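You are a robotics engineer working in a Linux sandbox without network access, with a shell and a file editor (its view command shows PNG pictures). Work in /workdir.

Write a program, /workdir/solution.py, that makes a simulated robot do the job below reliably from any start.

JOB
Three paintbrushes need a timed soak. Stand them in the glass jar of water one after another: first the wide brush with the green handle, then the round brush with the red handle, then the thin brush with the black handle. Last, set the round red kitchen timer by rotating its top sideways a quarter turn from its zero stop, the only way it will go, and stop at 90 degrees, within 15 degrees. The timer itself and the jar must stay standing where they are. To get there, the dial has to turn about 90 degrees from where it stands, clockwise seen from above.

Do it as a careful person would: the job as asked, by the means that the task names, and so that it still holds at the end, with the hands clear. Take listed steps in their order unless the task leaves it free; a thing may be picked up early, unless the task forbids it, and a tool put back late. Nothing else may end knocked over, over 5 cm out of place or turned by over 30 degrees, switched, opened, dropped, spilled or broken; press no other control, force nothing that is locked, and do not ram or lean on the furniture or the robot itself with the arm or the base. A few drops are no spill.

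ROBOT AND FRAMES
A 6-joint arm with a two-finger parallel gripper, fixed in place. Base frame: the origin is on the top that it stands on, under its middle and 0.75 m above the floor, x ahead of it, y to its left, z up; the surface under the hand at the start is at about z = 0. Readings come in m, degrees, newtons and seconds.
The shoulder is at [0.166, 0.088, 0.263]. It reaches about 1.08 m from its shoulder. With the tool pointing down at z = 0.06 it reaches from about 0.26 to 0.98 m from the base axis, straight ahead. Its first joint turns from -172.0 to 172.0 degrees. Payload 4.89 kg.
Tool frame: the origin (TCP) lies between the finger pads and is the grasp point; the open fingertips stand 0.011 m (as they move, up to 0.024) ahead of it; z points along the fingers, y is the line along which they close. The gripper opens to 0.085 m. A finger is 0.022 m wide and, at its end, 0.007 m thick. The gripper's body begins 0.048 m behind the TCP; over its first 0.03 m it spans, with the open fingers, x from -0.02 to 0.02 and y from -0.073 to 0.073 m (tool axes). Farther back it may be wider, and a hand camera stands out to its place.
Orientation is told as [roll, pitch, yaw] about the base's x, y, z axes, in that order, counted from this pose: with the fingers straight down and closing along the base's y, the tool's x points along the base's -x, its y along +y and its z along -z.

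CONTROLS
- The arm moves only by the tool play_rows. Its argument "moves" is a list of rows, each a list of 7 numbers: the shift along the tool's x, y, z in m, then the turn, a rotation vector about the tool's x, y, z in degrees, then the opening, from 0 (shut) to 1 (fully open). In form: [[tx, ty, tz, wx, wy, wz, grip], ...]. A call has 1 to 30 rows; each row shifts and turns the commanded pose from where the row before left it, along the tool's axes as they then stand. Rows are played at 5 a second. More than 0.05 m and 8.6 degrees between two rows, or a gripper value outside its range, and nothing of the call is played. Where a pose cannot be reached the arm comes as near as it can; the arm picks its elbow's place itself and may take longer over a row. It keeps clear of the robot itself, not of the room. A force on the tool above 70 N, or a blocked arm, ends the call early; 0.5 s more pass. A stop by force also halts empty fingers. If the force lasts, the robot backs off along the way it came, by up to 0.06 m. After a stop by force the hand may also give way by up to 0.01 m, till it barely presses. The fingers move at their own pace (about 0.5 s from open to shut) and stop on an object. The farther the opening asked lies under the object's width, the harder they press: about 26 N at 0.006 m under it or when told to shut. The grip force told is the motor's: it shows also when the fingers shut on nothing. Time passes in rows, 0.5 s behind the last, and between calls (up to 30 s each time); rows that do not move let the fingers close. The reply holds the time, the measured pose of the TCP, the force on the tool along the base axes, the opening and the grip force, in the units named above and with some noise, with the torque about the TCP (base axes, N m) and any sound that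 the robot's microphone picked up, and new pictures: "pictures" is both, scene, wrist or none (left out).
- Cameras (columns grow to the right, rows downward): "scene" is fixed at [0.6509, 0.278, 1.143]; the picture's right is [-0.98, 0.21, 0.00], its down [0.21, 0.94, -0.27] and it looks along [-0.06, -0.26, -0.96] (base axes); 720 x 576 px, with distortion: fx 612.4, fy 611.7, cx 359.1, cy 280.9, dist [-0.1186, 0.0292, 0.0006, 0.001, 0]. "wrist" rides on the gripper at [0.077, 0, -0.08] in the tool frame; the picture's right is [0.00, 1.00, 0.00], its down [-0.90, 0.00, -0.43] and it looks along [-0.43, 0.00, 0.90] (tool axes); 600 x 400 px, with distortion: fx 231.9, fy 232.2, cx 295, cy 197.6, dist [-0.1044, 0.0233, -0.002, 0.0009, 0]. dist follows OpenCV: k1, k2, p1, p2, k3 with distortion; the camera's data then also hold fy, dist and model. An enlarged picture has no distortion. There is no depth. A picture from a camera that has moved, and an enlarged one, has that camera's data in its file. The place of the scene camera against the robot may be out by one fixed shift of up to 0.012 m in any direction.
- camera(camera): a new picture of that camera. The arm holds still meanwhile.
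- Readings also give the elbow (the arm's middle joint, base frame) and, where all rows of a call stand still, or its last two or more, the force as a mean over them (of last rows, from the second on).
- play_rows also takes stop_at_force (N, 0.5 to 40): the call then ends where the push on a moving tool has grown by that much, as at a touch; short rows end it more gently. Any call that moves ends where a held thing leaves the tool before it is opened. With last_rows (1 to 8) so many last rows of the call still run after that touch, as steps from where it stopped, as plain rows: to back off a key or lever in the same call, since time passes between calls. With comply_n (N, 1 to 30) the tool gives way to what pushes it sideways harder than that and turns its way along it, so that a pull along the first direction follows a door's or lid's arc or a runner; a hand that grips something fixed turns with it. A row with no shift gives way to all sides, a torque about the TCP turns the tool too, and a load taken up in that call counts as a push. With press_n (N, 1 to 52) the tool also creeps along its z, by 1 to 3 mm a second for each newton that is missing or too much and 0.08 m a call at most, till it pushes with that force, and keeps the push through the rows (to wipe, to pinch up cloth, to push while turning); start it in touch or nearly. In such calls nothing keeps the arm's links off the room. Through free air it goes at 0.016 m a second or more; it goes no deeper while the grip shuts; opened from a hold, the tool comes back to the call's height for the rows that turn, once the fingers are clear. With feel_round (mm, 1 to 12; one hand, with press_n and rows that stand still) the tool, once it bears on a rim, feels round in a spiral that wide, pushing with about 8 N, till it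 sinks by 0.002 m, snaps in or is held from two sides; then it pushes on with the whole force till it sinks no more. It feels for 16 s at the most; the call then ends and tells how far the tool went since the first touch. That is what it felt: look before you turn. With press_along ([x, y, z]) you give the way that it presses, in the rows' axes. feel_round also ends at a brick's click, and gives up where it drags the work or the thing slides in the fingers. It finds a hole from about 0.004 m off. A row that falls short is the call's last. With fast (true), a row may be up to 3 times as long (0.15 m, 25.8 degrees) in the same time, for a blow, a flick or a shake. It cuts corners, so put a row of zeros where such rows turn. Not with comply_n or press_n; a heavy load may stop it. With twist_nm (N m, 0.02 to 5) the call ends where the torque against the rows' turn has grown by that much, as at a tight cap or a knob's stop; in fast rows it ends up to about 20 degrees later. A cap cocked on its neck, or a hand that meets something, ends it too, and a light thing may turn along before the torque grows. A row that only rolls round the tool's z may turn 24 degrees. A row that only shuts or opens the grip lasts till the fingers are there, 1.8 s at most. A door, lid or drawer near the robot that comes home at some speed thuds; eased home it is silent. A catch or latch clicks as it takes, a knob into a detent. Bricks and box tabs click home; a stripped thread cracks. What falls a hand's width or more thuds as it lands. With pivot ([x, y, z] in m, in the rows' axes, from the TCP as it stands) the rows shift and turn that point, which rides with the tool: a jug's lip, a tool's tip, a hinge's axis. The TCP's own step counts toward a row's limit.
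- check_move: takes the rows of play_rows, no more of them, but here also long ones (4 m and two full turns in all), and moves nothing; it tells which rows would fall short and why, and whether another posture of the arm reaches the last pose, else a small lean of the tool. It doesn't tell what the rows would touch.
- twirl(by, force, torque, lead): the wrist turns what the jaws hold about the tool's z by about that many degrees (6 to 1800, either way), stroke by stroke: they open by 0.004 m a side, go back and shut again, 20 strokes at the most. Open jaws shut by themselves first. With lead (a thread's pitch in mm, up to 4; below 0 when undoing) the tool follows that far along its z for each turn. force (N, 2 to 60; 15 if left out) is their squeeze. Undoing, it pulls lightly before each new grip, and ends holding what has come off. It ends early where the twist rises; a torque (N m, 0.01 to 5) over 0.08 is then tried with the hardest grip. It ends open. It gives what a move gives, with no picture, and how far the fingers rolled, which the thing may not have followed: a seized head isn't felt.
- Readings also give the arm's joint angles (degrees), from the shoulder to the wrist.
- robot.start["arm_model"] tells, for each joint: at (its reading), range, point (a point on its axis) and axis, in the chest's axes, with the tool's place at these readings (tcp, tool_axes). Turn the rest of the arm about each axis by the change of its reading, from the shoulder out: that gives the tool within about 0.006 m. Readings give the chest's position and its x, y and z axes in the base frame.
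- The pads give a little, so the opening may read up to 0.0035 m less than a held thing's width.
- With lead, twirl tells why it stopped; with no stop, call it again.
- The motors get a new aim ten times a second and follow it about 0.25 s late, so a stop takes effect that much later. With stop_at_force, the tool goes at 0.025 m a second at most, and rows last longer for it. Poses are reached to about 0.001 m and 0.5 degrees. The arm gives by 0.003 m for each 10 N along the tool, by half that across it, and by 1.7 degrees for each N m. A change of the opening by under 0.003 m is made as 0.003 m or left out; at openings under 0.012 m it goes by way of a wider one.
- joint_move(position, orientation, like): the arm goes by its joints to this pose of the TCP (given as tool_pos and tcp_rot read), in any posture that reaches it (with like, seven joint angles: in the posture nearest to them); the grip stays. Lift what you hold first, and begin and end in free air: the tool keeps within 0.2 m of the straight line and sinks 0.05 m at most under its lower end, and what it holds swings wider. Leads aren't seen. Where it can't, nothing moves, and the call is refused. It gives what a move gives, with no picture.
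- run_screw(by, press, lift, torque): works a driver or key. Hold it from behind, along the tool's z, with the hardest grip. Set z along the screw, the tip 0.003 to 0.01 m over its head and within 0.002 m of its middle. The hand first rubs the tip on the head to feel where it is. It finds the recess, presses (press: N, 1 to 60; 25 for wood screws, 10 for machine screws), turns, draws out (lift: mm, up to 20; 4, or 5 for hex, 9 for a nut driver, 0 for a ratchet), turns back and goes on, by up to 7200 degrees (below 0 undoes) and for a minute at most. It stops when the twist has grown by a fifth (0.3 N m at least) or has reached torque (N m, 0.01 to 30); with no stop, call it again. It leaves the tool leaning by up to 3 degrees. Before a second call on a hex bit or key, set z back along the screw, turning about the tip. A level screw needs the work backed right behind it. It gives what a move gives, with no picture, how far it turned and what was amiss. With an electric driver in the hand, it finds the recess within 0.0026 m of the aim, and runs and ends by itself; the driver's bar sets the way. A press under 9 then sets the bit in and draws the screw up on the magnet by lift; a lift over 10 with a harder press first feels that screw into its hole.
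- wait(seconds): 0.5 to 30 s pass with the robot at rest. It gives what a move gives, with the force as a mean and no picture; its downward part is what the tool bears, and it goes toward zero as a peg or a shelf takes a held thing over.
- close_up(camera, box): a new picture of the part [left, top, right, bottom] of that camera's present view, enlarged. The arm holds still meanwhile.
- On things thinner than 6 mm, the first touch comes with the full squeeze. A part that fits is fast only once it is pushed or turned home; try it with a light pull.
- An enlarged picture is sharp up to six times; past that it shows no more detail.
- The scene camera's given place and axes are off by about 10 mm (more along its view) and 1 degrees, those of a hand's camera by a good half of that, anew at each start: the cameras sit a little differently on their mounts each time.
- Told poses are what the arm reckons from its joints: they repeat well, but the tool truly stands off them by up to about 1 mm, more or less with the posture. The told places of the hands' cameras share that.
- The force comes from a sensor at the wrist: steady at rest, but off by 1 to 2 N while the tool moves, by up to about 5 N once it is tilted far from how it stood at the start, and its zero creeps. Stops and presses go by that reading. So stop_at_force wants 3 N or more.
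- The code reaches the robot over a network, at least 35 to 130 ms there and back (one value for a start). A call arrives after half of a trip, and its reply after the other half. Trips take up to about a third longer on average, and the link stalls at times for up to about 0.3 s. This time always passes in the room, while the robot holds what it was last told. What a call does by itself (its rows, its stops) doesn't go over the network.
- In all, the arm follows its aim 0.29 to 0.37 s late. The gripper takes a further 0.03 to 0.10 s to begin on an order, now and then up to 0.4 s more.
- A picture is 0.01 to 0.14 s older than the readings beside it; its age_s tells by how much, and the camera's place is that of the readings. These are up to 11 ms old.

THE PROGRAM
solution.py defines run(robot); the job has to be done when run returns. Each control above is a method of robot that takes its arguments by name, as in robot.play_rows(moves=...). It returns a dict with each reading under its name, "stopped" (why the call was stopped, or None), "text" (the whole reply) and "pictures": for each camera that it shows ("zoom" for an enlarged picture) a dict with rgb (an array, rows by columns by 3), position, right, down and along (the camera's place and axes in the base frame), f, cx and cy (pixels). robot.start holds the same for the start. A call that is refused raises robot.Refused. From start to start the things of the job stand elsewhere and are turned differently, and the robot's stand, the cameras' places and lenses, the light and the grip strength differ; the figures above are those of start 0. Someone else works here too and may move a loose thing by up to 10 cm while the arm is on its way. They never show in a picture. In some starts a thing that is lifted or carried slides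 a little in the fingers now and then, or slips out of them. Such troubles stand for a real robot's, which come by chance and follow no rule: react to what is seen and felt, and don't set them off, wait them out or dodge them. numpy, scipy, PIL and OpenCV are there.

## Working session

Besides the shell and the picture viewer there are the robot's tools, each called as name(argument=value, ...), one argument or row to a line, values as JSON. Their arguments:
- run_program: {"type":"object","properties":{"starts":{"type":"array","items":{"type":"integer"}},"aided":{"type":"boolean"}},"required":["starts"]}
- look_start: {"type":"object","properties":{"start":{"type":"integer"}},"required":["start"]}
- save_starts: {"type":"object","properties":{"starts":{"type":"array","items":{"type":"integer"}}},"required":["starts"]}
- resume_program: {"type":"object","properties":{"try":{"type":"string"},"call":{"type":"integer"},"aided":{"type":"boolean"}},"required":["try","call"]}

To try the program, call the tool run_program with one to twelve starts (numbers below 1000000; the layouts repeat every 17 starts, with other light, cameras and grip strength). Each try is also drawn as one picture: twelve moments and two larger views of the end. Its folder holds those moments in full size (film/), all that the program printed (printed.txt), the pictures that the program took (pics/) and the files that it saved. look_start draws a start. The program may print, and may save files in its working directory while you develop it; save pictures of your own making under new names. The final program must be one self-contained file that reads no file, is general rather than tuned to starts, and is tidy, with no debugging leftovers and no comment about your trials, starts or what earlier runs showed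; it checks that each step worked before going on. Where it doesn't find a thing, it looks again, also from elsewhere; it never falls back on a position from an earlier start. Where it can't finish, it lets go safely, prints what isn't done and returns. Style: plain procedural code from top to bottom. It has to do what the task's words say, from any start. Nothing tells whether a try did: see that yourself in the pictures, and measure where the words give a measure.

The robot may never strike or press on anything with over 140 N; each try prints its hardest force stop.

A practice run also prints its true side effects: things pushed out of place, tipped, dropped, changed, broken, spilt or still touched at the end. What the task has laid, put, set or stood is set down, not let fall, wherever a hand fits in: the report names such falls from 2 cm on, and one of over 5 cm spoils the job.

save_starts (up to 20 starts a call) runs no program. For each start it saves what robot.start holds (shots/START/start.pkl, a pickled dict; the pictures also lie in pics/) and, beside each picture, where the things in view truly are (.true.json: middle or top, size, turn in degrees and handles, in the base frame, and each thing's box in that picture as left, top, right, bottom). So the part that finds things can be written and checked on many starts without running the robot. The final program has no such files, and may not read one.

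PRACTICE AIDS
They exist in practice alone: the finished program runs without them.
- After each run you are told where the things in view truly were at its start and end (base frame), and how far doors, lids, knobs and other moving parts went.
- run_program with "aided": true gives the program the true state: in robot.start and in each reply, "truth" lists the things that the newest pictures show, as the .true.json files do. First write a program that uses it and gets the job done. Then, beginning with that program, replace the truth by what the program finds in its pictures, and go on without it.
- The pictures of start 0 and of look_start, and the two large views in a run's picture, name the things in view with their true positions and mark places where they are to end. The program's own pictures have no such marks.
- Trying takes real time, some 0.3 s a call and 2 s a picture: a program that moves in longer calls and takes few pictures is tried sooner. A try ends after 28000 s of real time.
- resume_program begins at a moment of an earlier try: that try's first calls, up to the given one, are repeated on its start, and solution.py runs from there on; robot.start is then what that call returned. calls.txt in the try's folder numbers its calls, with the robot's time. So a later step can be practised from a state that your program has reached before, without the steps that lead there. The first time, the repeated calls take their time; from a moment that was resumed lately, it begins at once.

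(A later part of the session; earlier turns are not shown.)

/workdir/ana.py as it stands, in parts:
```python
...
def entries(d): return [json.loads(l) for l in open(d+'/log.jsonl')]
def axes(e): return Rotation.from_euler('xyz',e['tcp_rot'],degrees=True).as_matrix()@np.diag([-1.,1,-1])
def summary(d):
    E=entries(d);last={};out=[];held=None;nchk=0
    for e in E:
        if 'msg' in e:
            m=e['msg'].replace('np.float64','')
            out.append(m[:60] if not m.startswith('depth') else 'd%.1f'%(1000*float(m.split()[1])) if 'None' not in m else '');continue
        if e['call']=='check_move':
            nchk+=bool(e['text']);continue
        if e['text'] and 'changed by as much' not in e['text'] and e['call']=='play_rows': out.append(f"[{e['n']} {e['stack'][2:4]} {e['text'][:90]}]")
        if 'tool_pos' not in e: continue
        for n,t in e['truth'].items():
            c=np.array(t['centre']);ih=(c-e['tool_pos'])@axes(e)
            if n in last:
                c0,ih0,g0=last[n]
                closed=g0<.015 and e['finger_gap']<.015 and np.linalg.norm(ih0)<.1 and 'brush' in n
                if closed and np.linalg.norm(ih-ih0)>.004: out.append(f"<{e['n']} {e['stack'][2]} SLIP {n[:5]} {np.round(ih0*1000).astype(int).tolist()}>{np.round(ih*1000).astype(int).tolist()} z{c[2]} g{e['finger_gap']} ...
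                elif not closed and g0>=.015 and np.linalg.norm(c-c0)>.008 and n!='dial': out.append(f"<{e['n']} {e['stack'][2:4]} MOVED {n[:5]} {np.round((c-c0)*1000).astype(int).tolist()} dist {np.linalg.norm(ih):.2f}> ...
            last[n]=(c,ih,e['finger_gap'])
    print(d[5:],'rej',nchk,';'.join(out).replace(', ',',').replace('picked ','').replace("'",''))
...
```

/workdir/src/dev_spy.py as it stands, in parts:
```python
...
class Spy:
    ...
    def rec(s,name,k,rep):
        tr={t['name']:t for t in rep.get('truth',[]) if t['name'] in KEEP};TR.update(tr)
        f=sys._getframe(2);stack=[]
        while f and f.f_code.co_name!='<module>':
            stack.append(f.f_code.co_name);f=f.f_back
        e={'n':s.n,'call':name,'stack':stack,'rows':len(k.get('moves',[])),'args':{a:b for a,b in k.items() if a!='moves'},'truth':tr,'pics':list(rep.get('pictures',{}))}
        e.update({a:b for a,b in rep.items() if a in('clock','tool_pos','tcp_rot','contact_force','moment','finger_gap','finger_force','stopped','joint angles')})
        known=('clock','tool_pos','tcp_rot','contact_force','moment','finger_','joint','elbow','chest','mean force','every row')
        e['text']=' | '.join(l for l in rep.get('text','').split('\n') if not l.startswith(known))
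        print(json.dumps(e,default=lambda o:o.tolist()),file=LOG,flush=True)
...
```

```bash
cd /workdir; python3 ana.py runs/010_*
```

```text
010_start10 rej 0 green ((0.08,0,1),False);<25 travel SLIP wide  [-13,-1,19]>[-17,-1,34] z0.067 g0.0122 f40.6>;<27 lay_within_reach SLIP wide  [-17,0,34]>[-18,0,28] z0.022 g0.0122 f41.1>;<28 lay_within_reach SLIP wide  [-18,0,28]>[-19,1,23] z0.006 g0.0115 f40.3>;green ((0.138,30,1),True);d3.4;red ((0.128,30,1),True);<78 stand_in_jar SLIP wide  [33,13,68]>[29,13,65] z0.082 g0.0064 f39.8>;d-2.3;black ((0.128,30,1),True);<107 stand_in_jar SLIP wide  [37,-19,60]>[34,-20,58] z0.082 g0.0035 f36.4>;<107 stand_in_jar SLIP round [42,-32,60]>[38,-33,58] z0.079 g0.0035 f36.4>;d-0.6;left 46.399825466986215;left -0.00017453301379077857
010_start15 rej 0 green ((0.138,30,1),True);d-2.3;red ((0.128,30,1),True);<61 stand_in_jar SLIP wide  [36,-24,61]>[30,-24,59] z0.082 g0.0065 f21.6>;d-2.4;[77 [pick_up,run] stops so far: 1,the hardest at 70 N | stopped in row 2: the force on the tool passed its ];[78 [pick_up,run] stops so far: 1,the hardest at 70 N];black ((0.06,-20,-1),False);[80 [travel,lay_within_reach] stops so far: 1,the hardest at 70 N];[81 [lay_within_reach,run] stops so far: 1,the hardest at 70 N];[83 [shift,lay_within_reach] stops so far: 1,the hardest at 70 N];[84 [let_go,lay_within_reach] stops so far: 1,the hardest at 70 N];[85 [shift,let_go] stops so far: 1,the hardest at 70 N];[87 [pick_up,run] stops so far: 1,the hardest at 70 N];[89 [travel,hover_over_brush] stops so far: 1,the hardest at 70 N];[90 [travel,hover_over_brush] stops so far: 1,the hardest at 70 N];[92 [pick_up,run] stops so far: 1,the hardest at 70 N];[94 [pick_up,run] stops so far: 1,the hardest at 70 N];[95 [pick_up,run] stops so far: 1,the hardest at 70 N];black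 ((0.128,30,1),True);[98 [travel,view] stops so far: 1,the hardest at 70 N];[102 [travel,stand_in_jar] stops so far: 1,the hardest at 70 N];[104 [stand_in_jar,run] stops so far: 1,the hardest at 70 N];[105 [stand_in_jar,run] stops so far: 1,the hardest at 70 N];<106 stand_in_jar SLIP wide  [36,-26,63]>[32,-26,60] z0.082 g0.0035 f17.8>;<106 stand_in_jar SLIP round [40,-14,65]>[36,-15,63] z0.077 g0.0035 f17.8>;[107 [shift,stand_in_jar] stops so far: 1,the hardest at 70 N];[108 [let_go,stand_in_jar] stops so far: 1,the hardest at 70 N];[109 [shift,let_go] stops so far: 1,the hardest at 70 N];[110 [shift,stand_in_jar] stops so far: 1,the hardest at 70 N];d-1.8;[112 [travel,view] stops so far: 1,the hardest at 70 N];[117 [travel,twist_dial] stops so far: 1,the hardest at 70 N];[119 [twist_dial,run] stops so far: 1,the hardest at 70 N];[121 [run] stops so far: 1,the hardest at 70 N];[123 [run] stops so far: 1,the hardest at 70 N];[125 [shift,twist_dial] stops so far: 1,the hardest at 70 N];left 0.2999999999999545;[127 [travel,view] stops so far: 1,the hardest at 70 N];[131 [travel,view] stops so far: 1,the hardest at 70 N];[132 [travel,view] stops so far: 1,the hardest at 70 N]
010_start3 rej 0 green ((0.06,0,-1),False);green ((0.138,30,1),True);d-2.2;red ((0.06,0,1),False);red ((0.128,30,1),True);<95 stand_in_jar SLIP wide  [34,17,66]>[30,17,63] z0.082 g0.0065 f33.1>;d-2.5;[112 [pick_up,run] stops so far: 1,the hardest at 70 N | stopped in row 1: the force on the tool passed its ];[113 [pick_up,run] stops so far: 1,the hardest at 70 N];<113 pick_up SLIP liner [37,-2,43]>[24,-2,116] z0.002 g0.0 f27.5>;black None;[115 [pick_up,run] stops so far: 1,the hardest at 70 N];[117 [travel,hover_over_brush] stops so far: 1,the hardest at 70 N];[119 [pick_up,run] stops so far: 1,the hardest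 at 70 N];[121 [pick_up,run] stops so far: 1,the hardest at 70 N];[122 [pick_up,run] stops so far: 1,the hardest at 70 N];black ((0.128,25,1),True);[125 [travel,view] stops so far: 1,the hardest at 70 N];[129 [travel,stand_in_jar] stops so far: 1,the hardest at 70 N];[131 [stand_in_jar,run] stops so far: 1,the hardest at 70 N];[132 [stand_in_jar,run] stops so far: 1,the hardest at 70 N];<133 stand_in_jar SLIP wide  [42,-19,57]>[37,-20,53] z0.082 g0.0036 f29.5>;<133 stand_in_jar SLIP round [46,-31,58]>[42,-31,54] z0.078 g0.0036 f29.5>;[134 [shift,stand_in_jar] stops so far: 1,the hardest at 70 N];[135 [let_go,stand_in_jar] stops so far: 1,the hardest at 70 N];[136 [shift,let_go] stops so far: 1,the hardest at 70 N];[137 [shift,stand_in_jar] stops so far: 1,the hardest at 70 N];d-1.4;[139 [travel,view] stops so far: 1,the hardest at 70 N];[144 [travel,twist_dial] stops so far: 1,the hardest at 70 N];[146 [twist_dial,run] stops so far: 1,the hardest at 70 N];[148 [run] stops so far: 1,the hardest at 70 N];[150 [run] stops so far: 1,the hardest at 70 N];[152 [shift,twist_dial] stops so far: 1,the hardest at 70 N];left 0.2999999999999545;[154 [travel,view] stops so far: 1,the hardest at 70 N];[158 [travel,view] stops so far: 1,the hardest at 70 N];[159 [travel,view] stops so far: 1,the hardest at 70 N]
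010_start4 rej 0 green ((0.08,0,-1),False);green ((0.138,30,1),True);d-1.0;red ((0.06,-10,-1),False);red ((0.128,30,1),True);d-0.8;black ((0.128,30,1),True);d-1.1;left -0.0013962625154135822
010_start5 rej 0 green ((0.138,30,1),True);d-2.5;red ((0.08,-10,-1),False);red ((0.128,30,1),True);d-2.0;black ((0.128,30,1),True);<108 stand_in_jar SLIP wide  [39,-22,59]>[34,-23,55] z0.082 g0.0 f28.6>;<108 stand_in_jar SLIP round [45,-33,57]>[41,-33,53] z0.078 g0.0 f28.6>;<108 stand_in_jar SLIP liner [33,0,47]>[35,-14,60] z0.078 g0.0 f28.6>;d-2.8;left 46.354295338068624;left 0.21213515762096335
010_start7 rej 0 green ((0.08,0,1),False);green ((0.138,30,1),True);<42 travel SLIP wide  [39,-1,46]>[37,0,52] z0.238 g0.0085 f23.2>;d3.7;<66 pick_up SLIP liner [-17,-84,18]>[-37,-85,89] z0.002 g0.0064 f22.2>;red ((0.128,30,1),True);d-1.9;black ((0.128,20,1),True);<105 stand_in_jar SLIP wide  [43,23,49]>[39,22,47] z0.082 g0.0 f18.7>;<105 stand_in_jar SLIP round [48,32,48]>[44,32,46] z0.078 g0.0 f18.7>;<105 stand_in_jar SLIP liner [36,-1,38]>[43,14,51] z0.077 g0.0 f18.7>;d-2.7;left 0.29965093290906
```

```bash
cd /workdir; cat > show.py <<'EOF'
import sys
from ana import *
d=sys.argv[1];a,b=int(sys.argv[2]),int(sys.argv[3]);nm=sys.argv[4] if len(sys.argv)>4 else 'zzz'
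for e in entries(d):
    if 'n' in e and a<=e['n']<=b:
        if 'tool_pos' not in e: 
            if e['call']=='check_move' and e['text']: print(e['n'],e['text'][:150])
            continue
        ex=''
        for n,t in e['truth'].items():
            if n.startswith(nm): ex+=f" ih{np.round((np.array(t['centre'])-e['tool_pos'])@axes(e)*1000).astype(int).tolist()} y{t.get('yaw')} t{t.get('tilt')} {t.get('foot_top_z')}"
        print(str((e['n'],[s for s in e['stack'] if s not in('play','move')][0],e['rows'],e['clock'],e['tool_pos'],e['tcp_rot'],'F',e['contact_force'],e['finger_gap'],e['finger_force'],(e['stopped'] or '')[11:48],ex)).replace(', ',',').replace("'",''))
EOF
python3 - <<'EOF'
s=open('/workdir/ana.py').read()
s=s.replace("        if e['text'] and 'changed by","        e['text']=' | '.join(x for x in e['text'].split(' | ') if not x.startswith('stops so far'))\n        if e['text'] and 'changed by")
s=s.replace("and 'brush' in n\n","and 'brush' in n and abs(ih0[1])<.006\n").replace("elif not closed and g0>=.015 and","elif g0>=.015 and")
open('/workdir/ana.py','w').write(s)
EOF
python3 show.py runs/010_start15 75 78 liner; python3 show.py runs/010_start3 110 113 liner;  python3 show.py runs/010_start10 21 29 wide; python3 show.py runs/010_start7 36 48 wide; python3 show.py runs/010_start5 106 109 liner
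```

```text
(75,pick_up,4,98.7,[0.2379,-0.1654,0.0566],[-0.3,20.2,-67.8],F,[-0.1,0.9,-1.6],0.036,0.0,, ih[19,1,65] y-68.0 t1 [-0.001,0.006])
(76,pick_up,14,102.1,[0.2359,-0.161,0.0252],[0.2,20.3,-68.1],F,[-0.1,-0.3,-0.1],0.036,0.1,row 14: the force on the tool changed, ih[25,0,34] y-68.0 t1 [-0.001,0.006])
(77,set_gap,3,103.1,[0.236,-0.1615,0.0263],[0.2,20.3,-68.1],F,[0.0,0.4,-0.4],0.0045,18.9,row 2: the force on the tool passed i, ih[25,0,34] y-69.0 t1 [-0.001,0.008])
(78,pick_up,6,105.0,[0.2408,-0.1733,0.1003],[0.2,20.3,-68.1],F,[-1.3,1.1,-1.1],0.0045,19.1,, ih[25,0,34] y-69.0 t1 [0.073,0.082])
(110,pick_up,4,178.2,[0.4554,-0.3658,0.0575],[-0.3,19.9,41.0],F,[-0.6,0.2,-0.4],0.0359,0.1,, ih[31,1,70] y-139.0 t1 [-0.001,0.006])
(111,pick_up,14,181.5,[0.451,-0.3685,0.0257],[0.0,20.2,41.2],F,[-0.2,0.2,0.2],0.0359,0.0,row 14: the force on the tool changed, ih[37,0,39] y-139.0 t1 [-0.001,0.006])
(112,set_gap,3,182.4,[0.4523,-0.3686,0.0296],[-0.1,20.1,41.1],F,[0.6,0.9,3.6],0.0,27.7,row 1: the force on the tool passed i, ih[37,-2,43] y-138.0 t51 [-0.002,0.007])
(113,pick_up,6,184.3,[0.462,-0.3595,0.1024],[0.0,20.2,41.1],F,[-0.6,0.1,-1.2],0.0,27.5,, ih[24,-2,116] y-138.0 t37 [-0.002,0.007])
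(21,pick_up,14,29.8,[0.7375,-0.5988,0.0224],[-0.1,0.0,-16.7],F,[0.4,0.2,0.7],0.0358,0.4,row 14: the force on the tool changed, ih[-12,-1,16] y163.0 t2 [-0.003,0.014])
(22,set_gap,3,31.4,[0.7375,-0.5988,0.024],[-0.1,-0.1,-16.7],F,[0.2,0.5,2.7],0.0115,40.8,, ih[-12,-1,18] y163.0 t4 [-0.002,0.014])
(23,pick_up,6,33.3,[0.737,-0.5983,0.0975],[-0.1,0.0,-16.7],F,[0.5,0.3,-0.4],0.0115,40.5,, ih[-13,-1,19] y163.0 t4 [0.071,0.087])
(25,travel,30,40.3,[0.7161,-0.5653,0.1007],[-0.1,0.0,-150.5],F,[0.1,-0.1,0.2],0.0122,40.6,, ih[-17,-1,34] y29.0 t25 [0.023,0.111])
(26,travel,11,43.3,[0.7081,-0.5541,0.1013],[-0.1,0.1,164.8],F,[0.5,-0.2,0.4],0.0122,40.9,, ih[-17,0,34] y-16.0 t25 [0.023,0.111])
(27,lay_within_reach,4,44.8,[0.7074,-0.5533,0.0503],[0.5,-0.1,164.8],F,[-0.1,0.1,0.8],0.0122,41.1,, ih[-18,0,28] y-16.0 t15 [-0.003,0.048])
(28,lay_within_reach,12,47.4,[0.7086,-0.5542,0.029],[0.1,0.1,165.3],F,[0.3,0.0,1.7],0.0115,40.3,row 10: the force on the tool changed, ih[-19,1,23] y-15.0 t10 [-0.004,0.015])
(29,shift,2,48.6,[0.7086,-0.5541,0.0309],[0.1,0.0,165.3],F,[-0.1,0.2,0.2],0.0115,40.9,, ih[-19,1,23] y-15.0 t10 [-0.002,0.017])
(36,pick_up,4,50.4,[0.8142,0.0094,0.0565],[-0.2,30.0,0.1],F,[1.9,-1.2,2.4],0.0363,0.1,, ih[29,1,75] y-180.0 t8 [-0.003,0.015])
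(37,pick_up,14,53.8,[0.8074,0.0105,0.0253],[-0.1,30.0,0.2],F,[2.3,-1.8,4.0],0.0363,0.2,row 14: the force on the tool changed, ih[39,0,45] y-180.0 t8 [-0.003,0.015])
(38,set_gap,3,55.6,[0.8078,0.0109,0.0264],[-0.1,29.9,0.2],F,[2.2,-1.4,5.3],0.0087,22.8,, ih[40,-2,47] y-179.0 t3 [-0.002,0.014])
(39,pick_up,6,57.5,[0.826,0.0109,0.0976],[-0.2,30.0,0.1],F,[1.5,-1.6,1.9],0.0087,22.8,, ih[39,-1,46] y-179.0 t3 [0.069,0.085])
(42,travel,16,61.7,[0.4217,-0.0766,0.2898],[-0.1,-0.1,-14.9],F,[1.1,0.4,0.5],0.0085,23.2,, ih[37,0,52] y165.0 t34 [0.182,0.295])
(46,travel,15,65.9,[0.3951,-0.1193,0.3188],[1.1,-44.0,-90.9],F,[0.9,0.9,2.2],0.0085,22.7,, ih[37,0,51] y87.0 t78 [0.164,0.348])
(48,stand_in_jar,4,67.6,[0.3953,-0.1063,0.2698],[1.0,-44.0,-90.8],F,[0.0,0.5,2.9],0.0085,23.4,, ih[37,0,51] y87.0 t78 [0.115,0.299])
(106,stand_in_jar,4,169.3,[0.5227,-0.0708,0.2648],[3.3,-50.2,-77.7],F,[-0.7,-3.2,2.1],0.0035,31.0,, ih[32,-1,47] y94.0 t79 [0.124,0.297])
(107,stand_in_jar,30,176.1,[0.5196,-0.0491,0.1502],[2.8,-50.0,-77.0],F,[-0.5,-3.2,2.3],0.0035,31.7,, ih[33,0,47] y95.0 t79 [0.009,0.182])
(108,stand_in_jar,5,177.4,[0.5204,-0.0481,0.1441],[2.7,-50.1,-77.0],F,[-0.3,-3.4,1.9],0.0,28.6,row 4: the force on the tool changed , ih[35,-14,60] y77.0 t67 [0.002,0.153])
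(109,shift,2,178.6,[0.5203,-0.048,0.1463],[2.7,-50.0,-77.0],F,[-0.6,-3.2,1.7],0.0,28.6,, ih[37,-14,62] y77.0 t67 [0.002,0.153])
```

```bash
cd /workdir && ls -la . src runs | head -100
```

```text
.:
total 84
drwxr-xr-x  8 agent agent  4096 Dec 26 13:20 .
drwxr-xr-x 22 root  root   4096 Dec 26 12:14 ..
-rw-r--r--  1 agent agent  1866 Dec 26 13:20 ana.py
-rw-r--r--  1 agent agent  1217 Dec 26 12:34 kin.py
drwxr-xr-x  2 agent agent  4096 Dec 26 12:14 pics
drwxr-xr-x 16 agent agent  4096 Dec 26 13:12 runs
-rw-r--r--  1 agent agent   727 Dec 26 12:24 sheet.py
drwxr-xr-x 36 agent agent  4096 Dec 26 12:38 shots
-rw-r--r--  1 agent agent   807 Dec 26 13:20 show.py
-rw-r--r--  1 agent agent 28257 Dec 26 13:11 solution.py
drwxr-xr-x  2 agent agent  4096 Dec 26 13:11 src
drwxr-xr-x  3 agent agent  4096 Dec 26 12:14 start0
drwxr-xr-x  2 agent agent  4096 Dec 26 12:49 tmp
-rw-r--r--  1 agent agent  1055 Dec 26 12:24 util.py

runs:
total 64
drwxr-xr-x 16 agent agent 4096 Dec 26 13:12 .
drwxr-xr-x  8 agent agent 4096 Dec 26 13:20 ..
drwxr-xr-x  4 agent agent 4096 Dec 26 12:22 002_start0
drwxr-xr-x  4 agent agent 4096 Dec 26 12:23 003_start0
drwxr-xr-x  4 agent agent 4096 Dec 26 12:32 004_start7
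drwxr-xr-x  4 agent agent 4096 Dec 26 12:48 006_start0
drwxr-xr-x  4 agent agent 4096 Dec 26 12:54 007_start13
drwxr-xr-x  4 agent agent 4096 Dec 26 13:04 008_start2
drwxr-xr-x  4 agent agent 4096 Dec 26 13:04 008_start7
drwxr-xr-x  4 agent agent 4096 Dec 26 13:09 009_start2
drwxr-xr-x  4 agent agent 4096 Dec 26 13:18 010_start10
drwxr-xr-x  4 agent agent 4096 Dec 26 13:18 010_start15
drwxr-xr-x  4 agent agent 4096 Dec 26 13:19 010_start3
drwxr-xr-x  4 agent agent 4096 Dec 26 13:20 010_start4
drwxr-xr-x  4 agent agent 4096 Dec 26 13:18 010_start5
drwxr-xr-x  4 agent agent 4096 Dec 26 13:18 010_start7

src:
total 48
drwxr-xr-x 2 agent agent 4096 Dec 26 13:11 .
drwxr-xr-x 8 agent agent 4096 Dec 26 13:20 ..
-rw-r--r-- 1 agent agent 2680 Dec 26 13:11 00_head.py
-rw-r--r-- 1 agent agent 5053 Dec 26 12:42 10_arm.py
-rw-r--r-- 1 agent agent 4488 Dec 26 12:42 20_move.py
-rw-r--r-- 1 agent agent 8133 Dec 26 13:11 40_brush.py
-rw-r--r-- 1 agent agent 2633 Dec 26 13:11 50_timer.py
-rw-r--r-- 1 agent agent 3826 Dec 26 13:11 dev_aided.py
-rw-r--r-- 1 agent agent 1444 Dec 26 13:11 dev_spy.py
```

```bash
cd /workdir && cat src/00_head.py src/10_arm.py src/20_move.py
```

```text
"""Stand three paintbrushes, bristles down, in the jar of water; then wind the timer a quarter turn."""
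import itertools

import cv2
import numpy as np
from scipy import ndimage
from scipy.optimize import least_squares
from scipy.spatial import ConvexHull
from scipy.spatial.transform import Rotation

# Lengths are in metres, angles in degrees. A pose is (position, 3 x 3 matrix of the tool's axes).
UP = np.array([0.0, 0.0, 1.0])
TOOL_DOWN = np.diag([-1.0, 1.0, -1.0])

# The robot.
SHOULDER = np.array([0.06, 0.0, 0.263])
UPPER_ARM, FOREARM, SIDE_STEP, WRIST_LINK, HAND_LINK = 0.425, 0.392, 0.134, 0.1, 0.242
JOINT_LOW = np.array([-170.0, -95, 2, -66, 10, -175])
JOINT_HIGH = np.array([170.0, 112, 164, 273, 170, 175])
PLATE_MIDDLE, PLATE_HALF = np.array([0.018, -0.037, 0.05]), np.array([0.138, 0.168, 0.05])
MAST = np.array([-0.07, -0.16])
FULL_GAP = 0.085
FINGER_END = 0.024      # how far the nearly shut fingertips stand ahead of the TCP
FINGER_HALF = 0.011
PINCH = 0.021           # where along the tool's z a brush lies between the pads

# The things of the job.
ORDER = ("green", "red", "black")
BRUSH_LENGTH = {"green": 0.185, "red": 0.175, "black": 0.175}
BRUSH_RADIUS = {"green": 0.006, "red": 0.0045, "black": 0.0025}
JAR_HEIGHT, JAR_RADIUS, JAR_BORE, JAR_FLOOR = 0.092, 0.038, 0.031, 0.006
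TIMER_HEIGHT, TIMER_RADIUS = 0.062, 0.031
CLUTTER_HEIGHT = 0.2    # anything on the table that is not known is taken to be this tall


class Trouble(Exception):
    """A step that could not be done."""


# ---------------------------------------------------------------- geometry

def dot(a, b):
    return (a * b).sum(-1)


def norm(v):
    return np.linalg.norm(v, axis=-1)


def unit(v):
    return v / (norm(v)[..., None] + 1e-12)


def heading(angle):
    """Level unit vector at this azimuth."""
    a = np.radians(angle)
    return np.stack([np.cos(a), np.sin(a), np.zeros_like(a)], -1)


def azimuth(v):
    return np.degrees(np.arctan2(v[..., 1], v[..., 0]))


def turn(axis, angle):
    return Rotation.from_rotvec(np.radians(np.asarray(angle, float))[..., None] * axis).as_matrix()


def frame(x, z):
    x, z = np.broadcast_arrays(x, z)
    return np.stack([x, np.cross(z, x), z], -1)


def at_height(point, z):
    return np.array([point[0], point[1], z])


def segment_distance(points, a, b):
    t = np.clip(dot(points - a, b - a) / dot(b - a, b - a), 0, 1)
    return norm(points - a - t[..., None] * (b - a))


def cylinder_distance(points, middle, radius, height):
    out = norm(points[..., :2] - middle[:2]) - radius
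    over = points[..., 2] - height
    return np.hypot(np.maximum(out, 0), np.maximum(over, 0)) + np.minimum(np.maximum(out, over), 0)


# ---------------------------------------------------------------- model of the arm

def joints_for(p, axes):
    """Joint angles for tool poses (elbow up, wrist not flipped) and their least margin to a limit."""
    z = axes[..., 2]
    wrist = p - HAND_LINK * z - SHOULDER
    reach = norm(wrist[..., :2])
    q1 = azimuth(wrist) - np.degrees(np.arcsin(np.minimum(SIDE_STEP / reach, 1)))
    ahead, left = heading(q1), heading(q1 + 90)
    link = unit(np.cross(z, left))
    x, h = dot(wrist - WRIST_LINK * link, ahead), (wrist - WRIST_LINK * link)[..., 2]
    q3 = np.arccos(np.clip((x * x + h * h - UPPER_ARM ** 2 - FOREARM ** 2) / (2 * UPPER_ARM * FOREARM), -1, 1))
    q2 = np.arctan2(x, h) - np.arctan2(FOREARM * np.sin(q3), UPPER_ARM + FOREARM * np.cos(q3))
    q4 = (q2 + q3 + np.arctan2(link[..., 2], dot(link, ahead)) + 1.33) % (2 * np.pi) - 1.33
    q5 = np.arccos(np.clip(dot(z, left), -1, 1))
    q6 = np.arctan2(dot(axes[..., 0], np.cross(link, z)), -dot(axes[..., 0], link))
    q = np.stack([q1, *np.degrees([q2, q3, q4, q5, q6])], -1)
    margin = np.minimum(q - JOINT_LOW, JOINT_HIGH - q).min(-1)
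    return q, np.where(reach > SIDE_STEP + 0.02, margin, -1.0)


def arm_points(q):
    """Elbow, first wrist joint, the arm's sideways axis, the wrist link's direction and the tool pose."""
    _, q2, q3, q4, q5, q6 = np.radians(np.moveaxis(q, -1, 0))[..., None]
    ahead, left = heading(q[..., 0]), heading(q[..., 0] + 90)
    elbow = SHOULDER + UPPER_ARM * (np.sin(q2) * ahead + np.cos(q2) * UP)
    wrist = elbow + FOREARM * (np.sin(q2 + q3) * ahead + np.cos(q2 + q3) * UP)
    link = np.cos(q2 + q3 - q4) * ahead - np.sin(q2 + q3 - q4) * UP
    z = np.sin(q5) * np.cross(left, link) + np.cos(q5) * left
    x = np.sin(q6) * np.cross(link, z) - np.cos(q6) * link
    return elbow, wrist, left, link, wrist + SIDE_STEP * left + WRIST_LINK * link + HAND_LINK * z, frame(x, z)


def body_balls(q, gap):
    """Balls that cover the arm: their middles and radii. The first six are the fingers, the last five the forearm."""
    elbow, wrist, left, link, p, axes = arm_points(q)
    y = gap / 2 + 0.004
    hand = np.array([(0, s * side, z, r) for side, z, r in
                     [(y, 0.008, 0.011), (y + 0.005, -0.01, 0.015), (0.7 * y + 0.022, -0.033, 0.019),
                      (0.044 + gap / 12, -0.062, 0.024)] for s in (-1, 1)]
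                    + [(0, 0, -0.07, 0.028), (0.08, 0, -0.092, 0.031), (0.05, 0, -0.115, 0.025)]
                    + [(0, 0, z, 0.043) for z in (-0.11, -0.15, -0.195, -0.24, -0.27)])
    bend = wrist + SIDE_STEP * left
    arm = [bend + k * link for k in (0.05, 0, -0.03)] + [wrist + k * left for k in (0.065, -0.02)]
    arm += [wrist + k * (elbow - wrist) for k in (0, 0.17, 0.35, 0.55, 0.8)]
    middles = np.concatenate([p[..., None, :] + hand[:, :3] @ np.swapaxes(axes, -1, -2), np.stack(arm, -2)], -2)
    return middles, np.concatenate([hand[:, 3], np.full(len(arm), 0.047)])


def room_to(job, points, skip=()):
    """Distance from points to the robot's stand and to the things that stand on the table."""
    past = np.abs(points - PLATE_MIDDLE) - PLATE_HALF
    gaps = [norm(np.maximum(past, 0)), cylinder_distance(points, MAST, 0.03, 2.0),
            cylinder_distance(points, SHOULDER, 0.065, 0.34)]
    for name, radius, height in (("jar", JAR_RADIUS, JAR_HEIGHT), ("timer", TIMER_RADIUS, TIMER_HEIGHT)):
        if name in job["places"] and name not in skip:
            gaps.append(cylinder_distance(points, job["places"][name], radius, height))
    for colour, (tip, end) in job["standing"].items():
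        if colour not in skip:
            gaps.append(segment_distance(points, tip, end) - BRUSH_RADIUS[colour])
    return np.min(gaps, 0)


def pose_cost(job, p, axes, gap, skip=(), held=None):
    """What speaks against tool poses: infinite if out of reach or in contact, else growing as it gets tight."""
    q, margin = joints_for(p, axes)
    middles, radii = body_balls(q, gap)
    elbow, _, left, *_ = arm_points(q)
    room = (room_to(job, middles, skip) - radii).min(-1)
    room = np.minimum(room, (middles[..., 2] - radii)[..., 6:].min(-1) - 0.005)
    side = (SIDE_STEP * left)[..., None, :]
    upper_arm = segment_distance(middles[..., :-7, :], SHOULDER + side, elbow[..., None, :] + side)
    forearm = segment_distance(middles[..., :11, :], middles[..., -5:-4, :], elbow[..., None, :])
    room = np.minimum(room, np.minimum((upper_arm - radii[:-7]).min(-1) - 0.055, (forearm - radii[:11]).min(-1) - 0.04))
    low = np.maximum(CLUTTER_HEIGHT - (middles[..., 2] - radii), 0)
    clutter = (low * np.clip((radii + 0.02 - bare_around(job, middles)) / 0.03, 0, 1)).sum(-1)
    if held is not None:
        points = p[..., None, :] + np.linspace(*held, 8) @ np.swapaxes(axes, -1, -2)
        room = np.minimum(room, np.minimum(room_to(job, points, skip), points[..., 2] - 0.01).min(-1) - 0.006)
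    cost = 3 * clutter + 3 * np.maximum(1 - room / 0.03, 0) ** 2 + 2 * np.maximum(1 - margin / 20, 0) ** 2
    return np.where((margin > 3) & (room > 0), cost, np.inf)


# ---------------------------------------------------------------- moving

def note(job, reply):
    """Keep the newest readings."""
    job["reply"] = reply
    job["p"] = np.array(reply["tool_pos"])
    job["axes"] = Rotation.from_euler("xyz", reply["tcp_rot"], degrees=True).as_matrix() @ TOOL_DOWN
    return reply


def rows_through(start, poses, gap, step=0.04, angle=8.0):
    """Rows that lead from the start pose through the poses, each within the step and the angle."""
    rows = []
    p, axes = start
    for next_p, next_axes in poses:
        spin = Rotation.from_matrix(axes.T @ next_axes).as_rotvec(degrees=True)
        count = max(int(np.ceil(max(norm(next_p - p) / step, norm(spin) / angle))), 1)
        for _ in range(count):
            rows.append([float(v) for v in (*(axes.T @ (next_p - p) / count), *(spin / count), gap / FULL_GAP)])
            axes = axes @ Rotation.from_rotvec(spin / count, degrees=True).as_matrix()
        p = next_p
    return rows


def still_rows(job, count):
    return [[0.0] * 6 + [job["gap"] / FULL_GAP]] * count


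def play(job, rows, **options):
    """Play rows; True if none of the calls was cut short."""
    for first in range(0, len(rows), 30):
        if note(job, job["robot"].play_rows(moves=rows[first:first + 30], **options))["stopped"]:
            return False
    return True


def move(job, poses, step=0.04, **options):
    """Go through the poses and come to rest; True if the last one was reached."""
    rows = rows_through((job["p"], job["axes"]), poses, job["gap"], step)
    return play(job, rows + still_rows(job, 1), **options) and norm(job["p"] - poses[-1][0]) < 0.005


def shift(job, way, step=0.02, **options):
    return move(job, [(job["p"] + way, job["axes"])], step, **options)


def set_gap(job, gap):
    job["gap"] = gap
    play(job, still_rows(job, 3))


def in_reach(job, poses):
    """Ask the robot whether it can go through the poses from where it is."""
    if len(poses) > 30:
        poses = [poses[i] for i in np.linspace(0, len(poses) - 1, 30).round().astype(int)]
    rows = rows_through((job["p"], job["axes"]), poses, job["gap"], np.inf, np.inf)
    try:
        return job["robot"].check_move(moves=rows)["text"].startswith("every row is in reach")
    except job["robot"].Refused:
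        return False


def routes(job, goal):
    """Ways through free air to a pose, best first. The wrist turns joint by joint, so that it never winds up."""
    start_q, goal_q = joints_for(job["p"], job["axes"])[0], joints_for(*goal)[0]
    s = np.linspace(0, 1, 41)[:, None]
    found = []
    for straight, height, wait in itertools.product((True, False), (0, 0.16, 0.24, 0.32, 0.4), (0, 0.25)):
        along = np.clip((s - wait) / (1 - 2 * wait), 0, 1) if straight else s
        *_, p, axes = arm_points(start_q + along * (goal_q - start_q))
        level = np.clip((s - wait / 2) / (1 - wait), 0, 1)
        if straight:
            p = job["p"] + level * (goal[0] - job["p"])
        ramp = np.clip(np.minimum(s, 1 - s) / 0.2, 0, 1)
        p = p + UP * ramp * np.maximum(height - p[:, 2:], 0)
        cost = pose_cost(job, p, axes, job["gap"], held=job["held"])[2:-1]
        smooth = np.abs(np.diff(joints_for(p, axes)[0], axis=0)).max() < 25
        if smooth and np.isfinite(cost).all():
            length = norm(np.diff(p, axis=0)).sum()
            found.append((cost.max() + 2 * cost.mean() + length + (not straight), list(zip(p, axes))))
    return [thin_out(path) for _, path in sorted(found, key=lambda f: f[0])]


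def thin_out(path):
    """Drop the poses of a path that lie less than about a row apart."""
    kept = [path[0]]
    for pose, following in zip(path[1:-1], path[2:]):
        angle = np.degrees(Rotation.from_matrix(kept[-1][1].T @ following[1]).magnitude())
        if norm(following[0] - kept[-1][0]) > 0.036 or angle > 7.5:
            kept.append(pose)
    return kept[1:] + [path[-1]]


def travel(job, goal, then=(), detour=True):
    """Go through free air to a pose from which the poses in `then` can be reached; True on arrival."""
    for path in routes(job, goal)[:3]:
        if in_reach(job, path + list(then)):
            return move(job, path)
    if not detour:
        return False
    middle = at_height(SHOULDER, 0.33) + 0.5 * heading(azimuth(job["p"] + goal[0] - 2 * SHOULDER))
    upright = frame(-heading(azimuth(middle - SHOULDER)), -UP)
    return travel(job, (middle, upright), detour=False) and travel(job, goal, then, detour=False)
```

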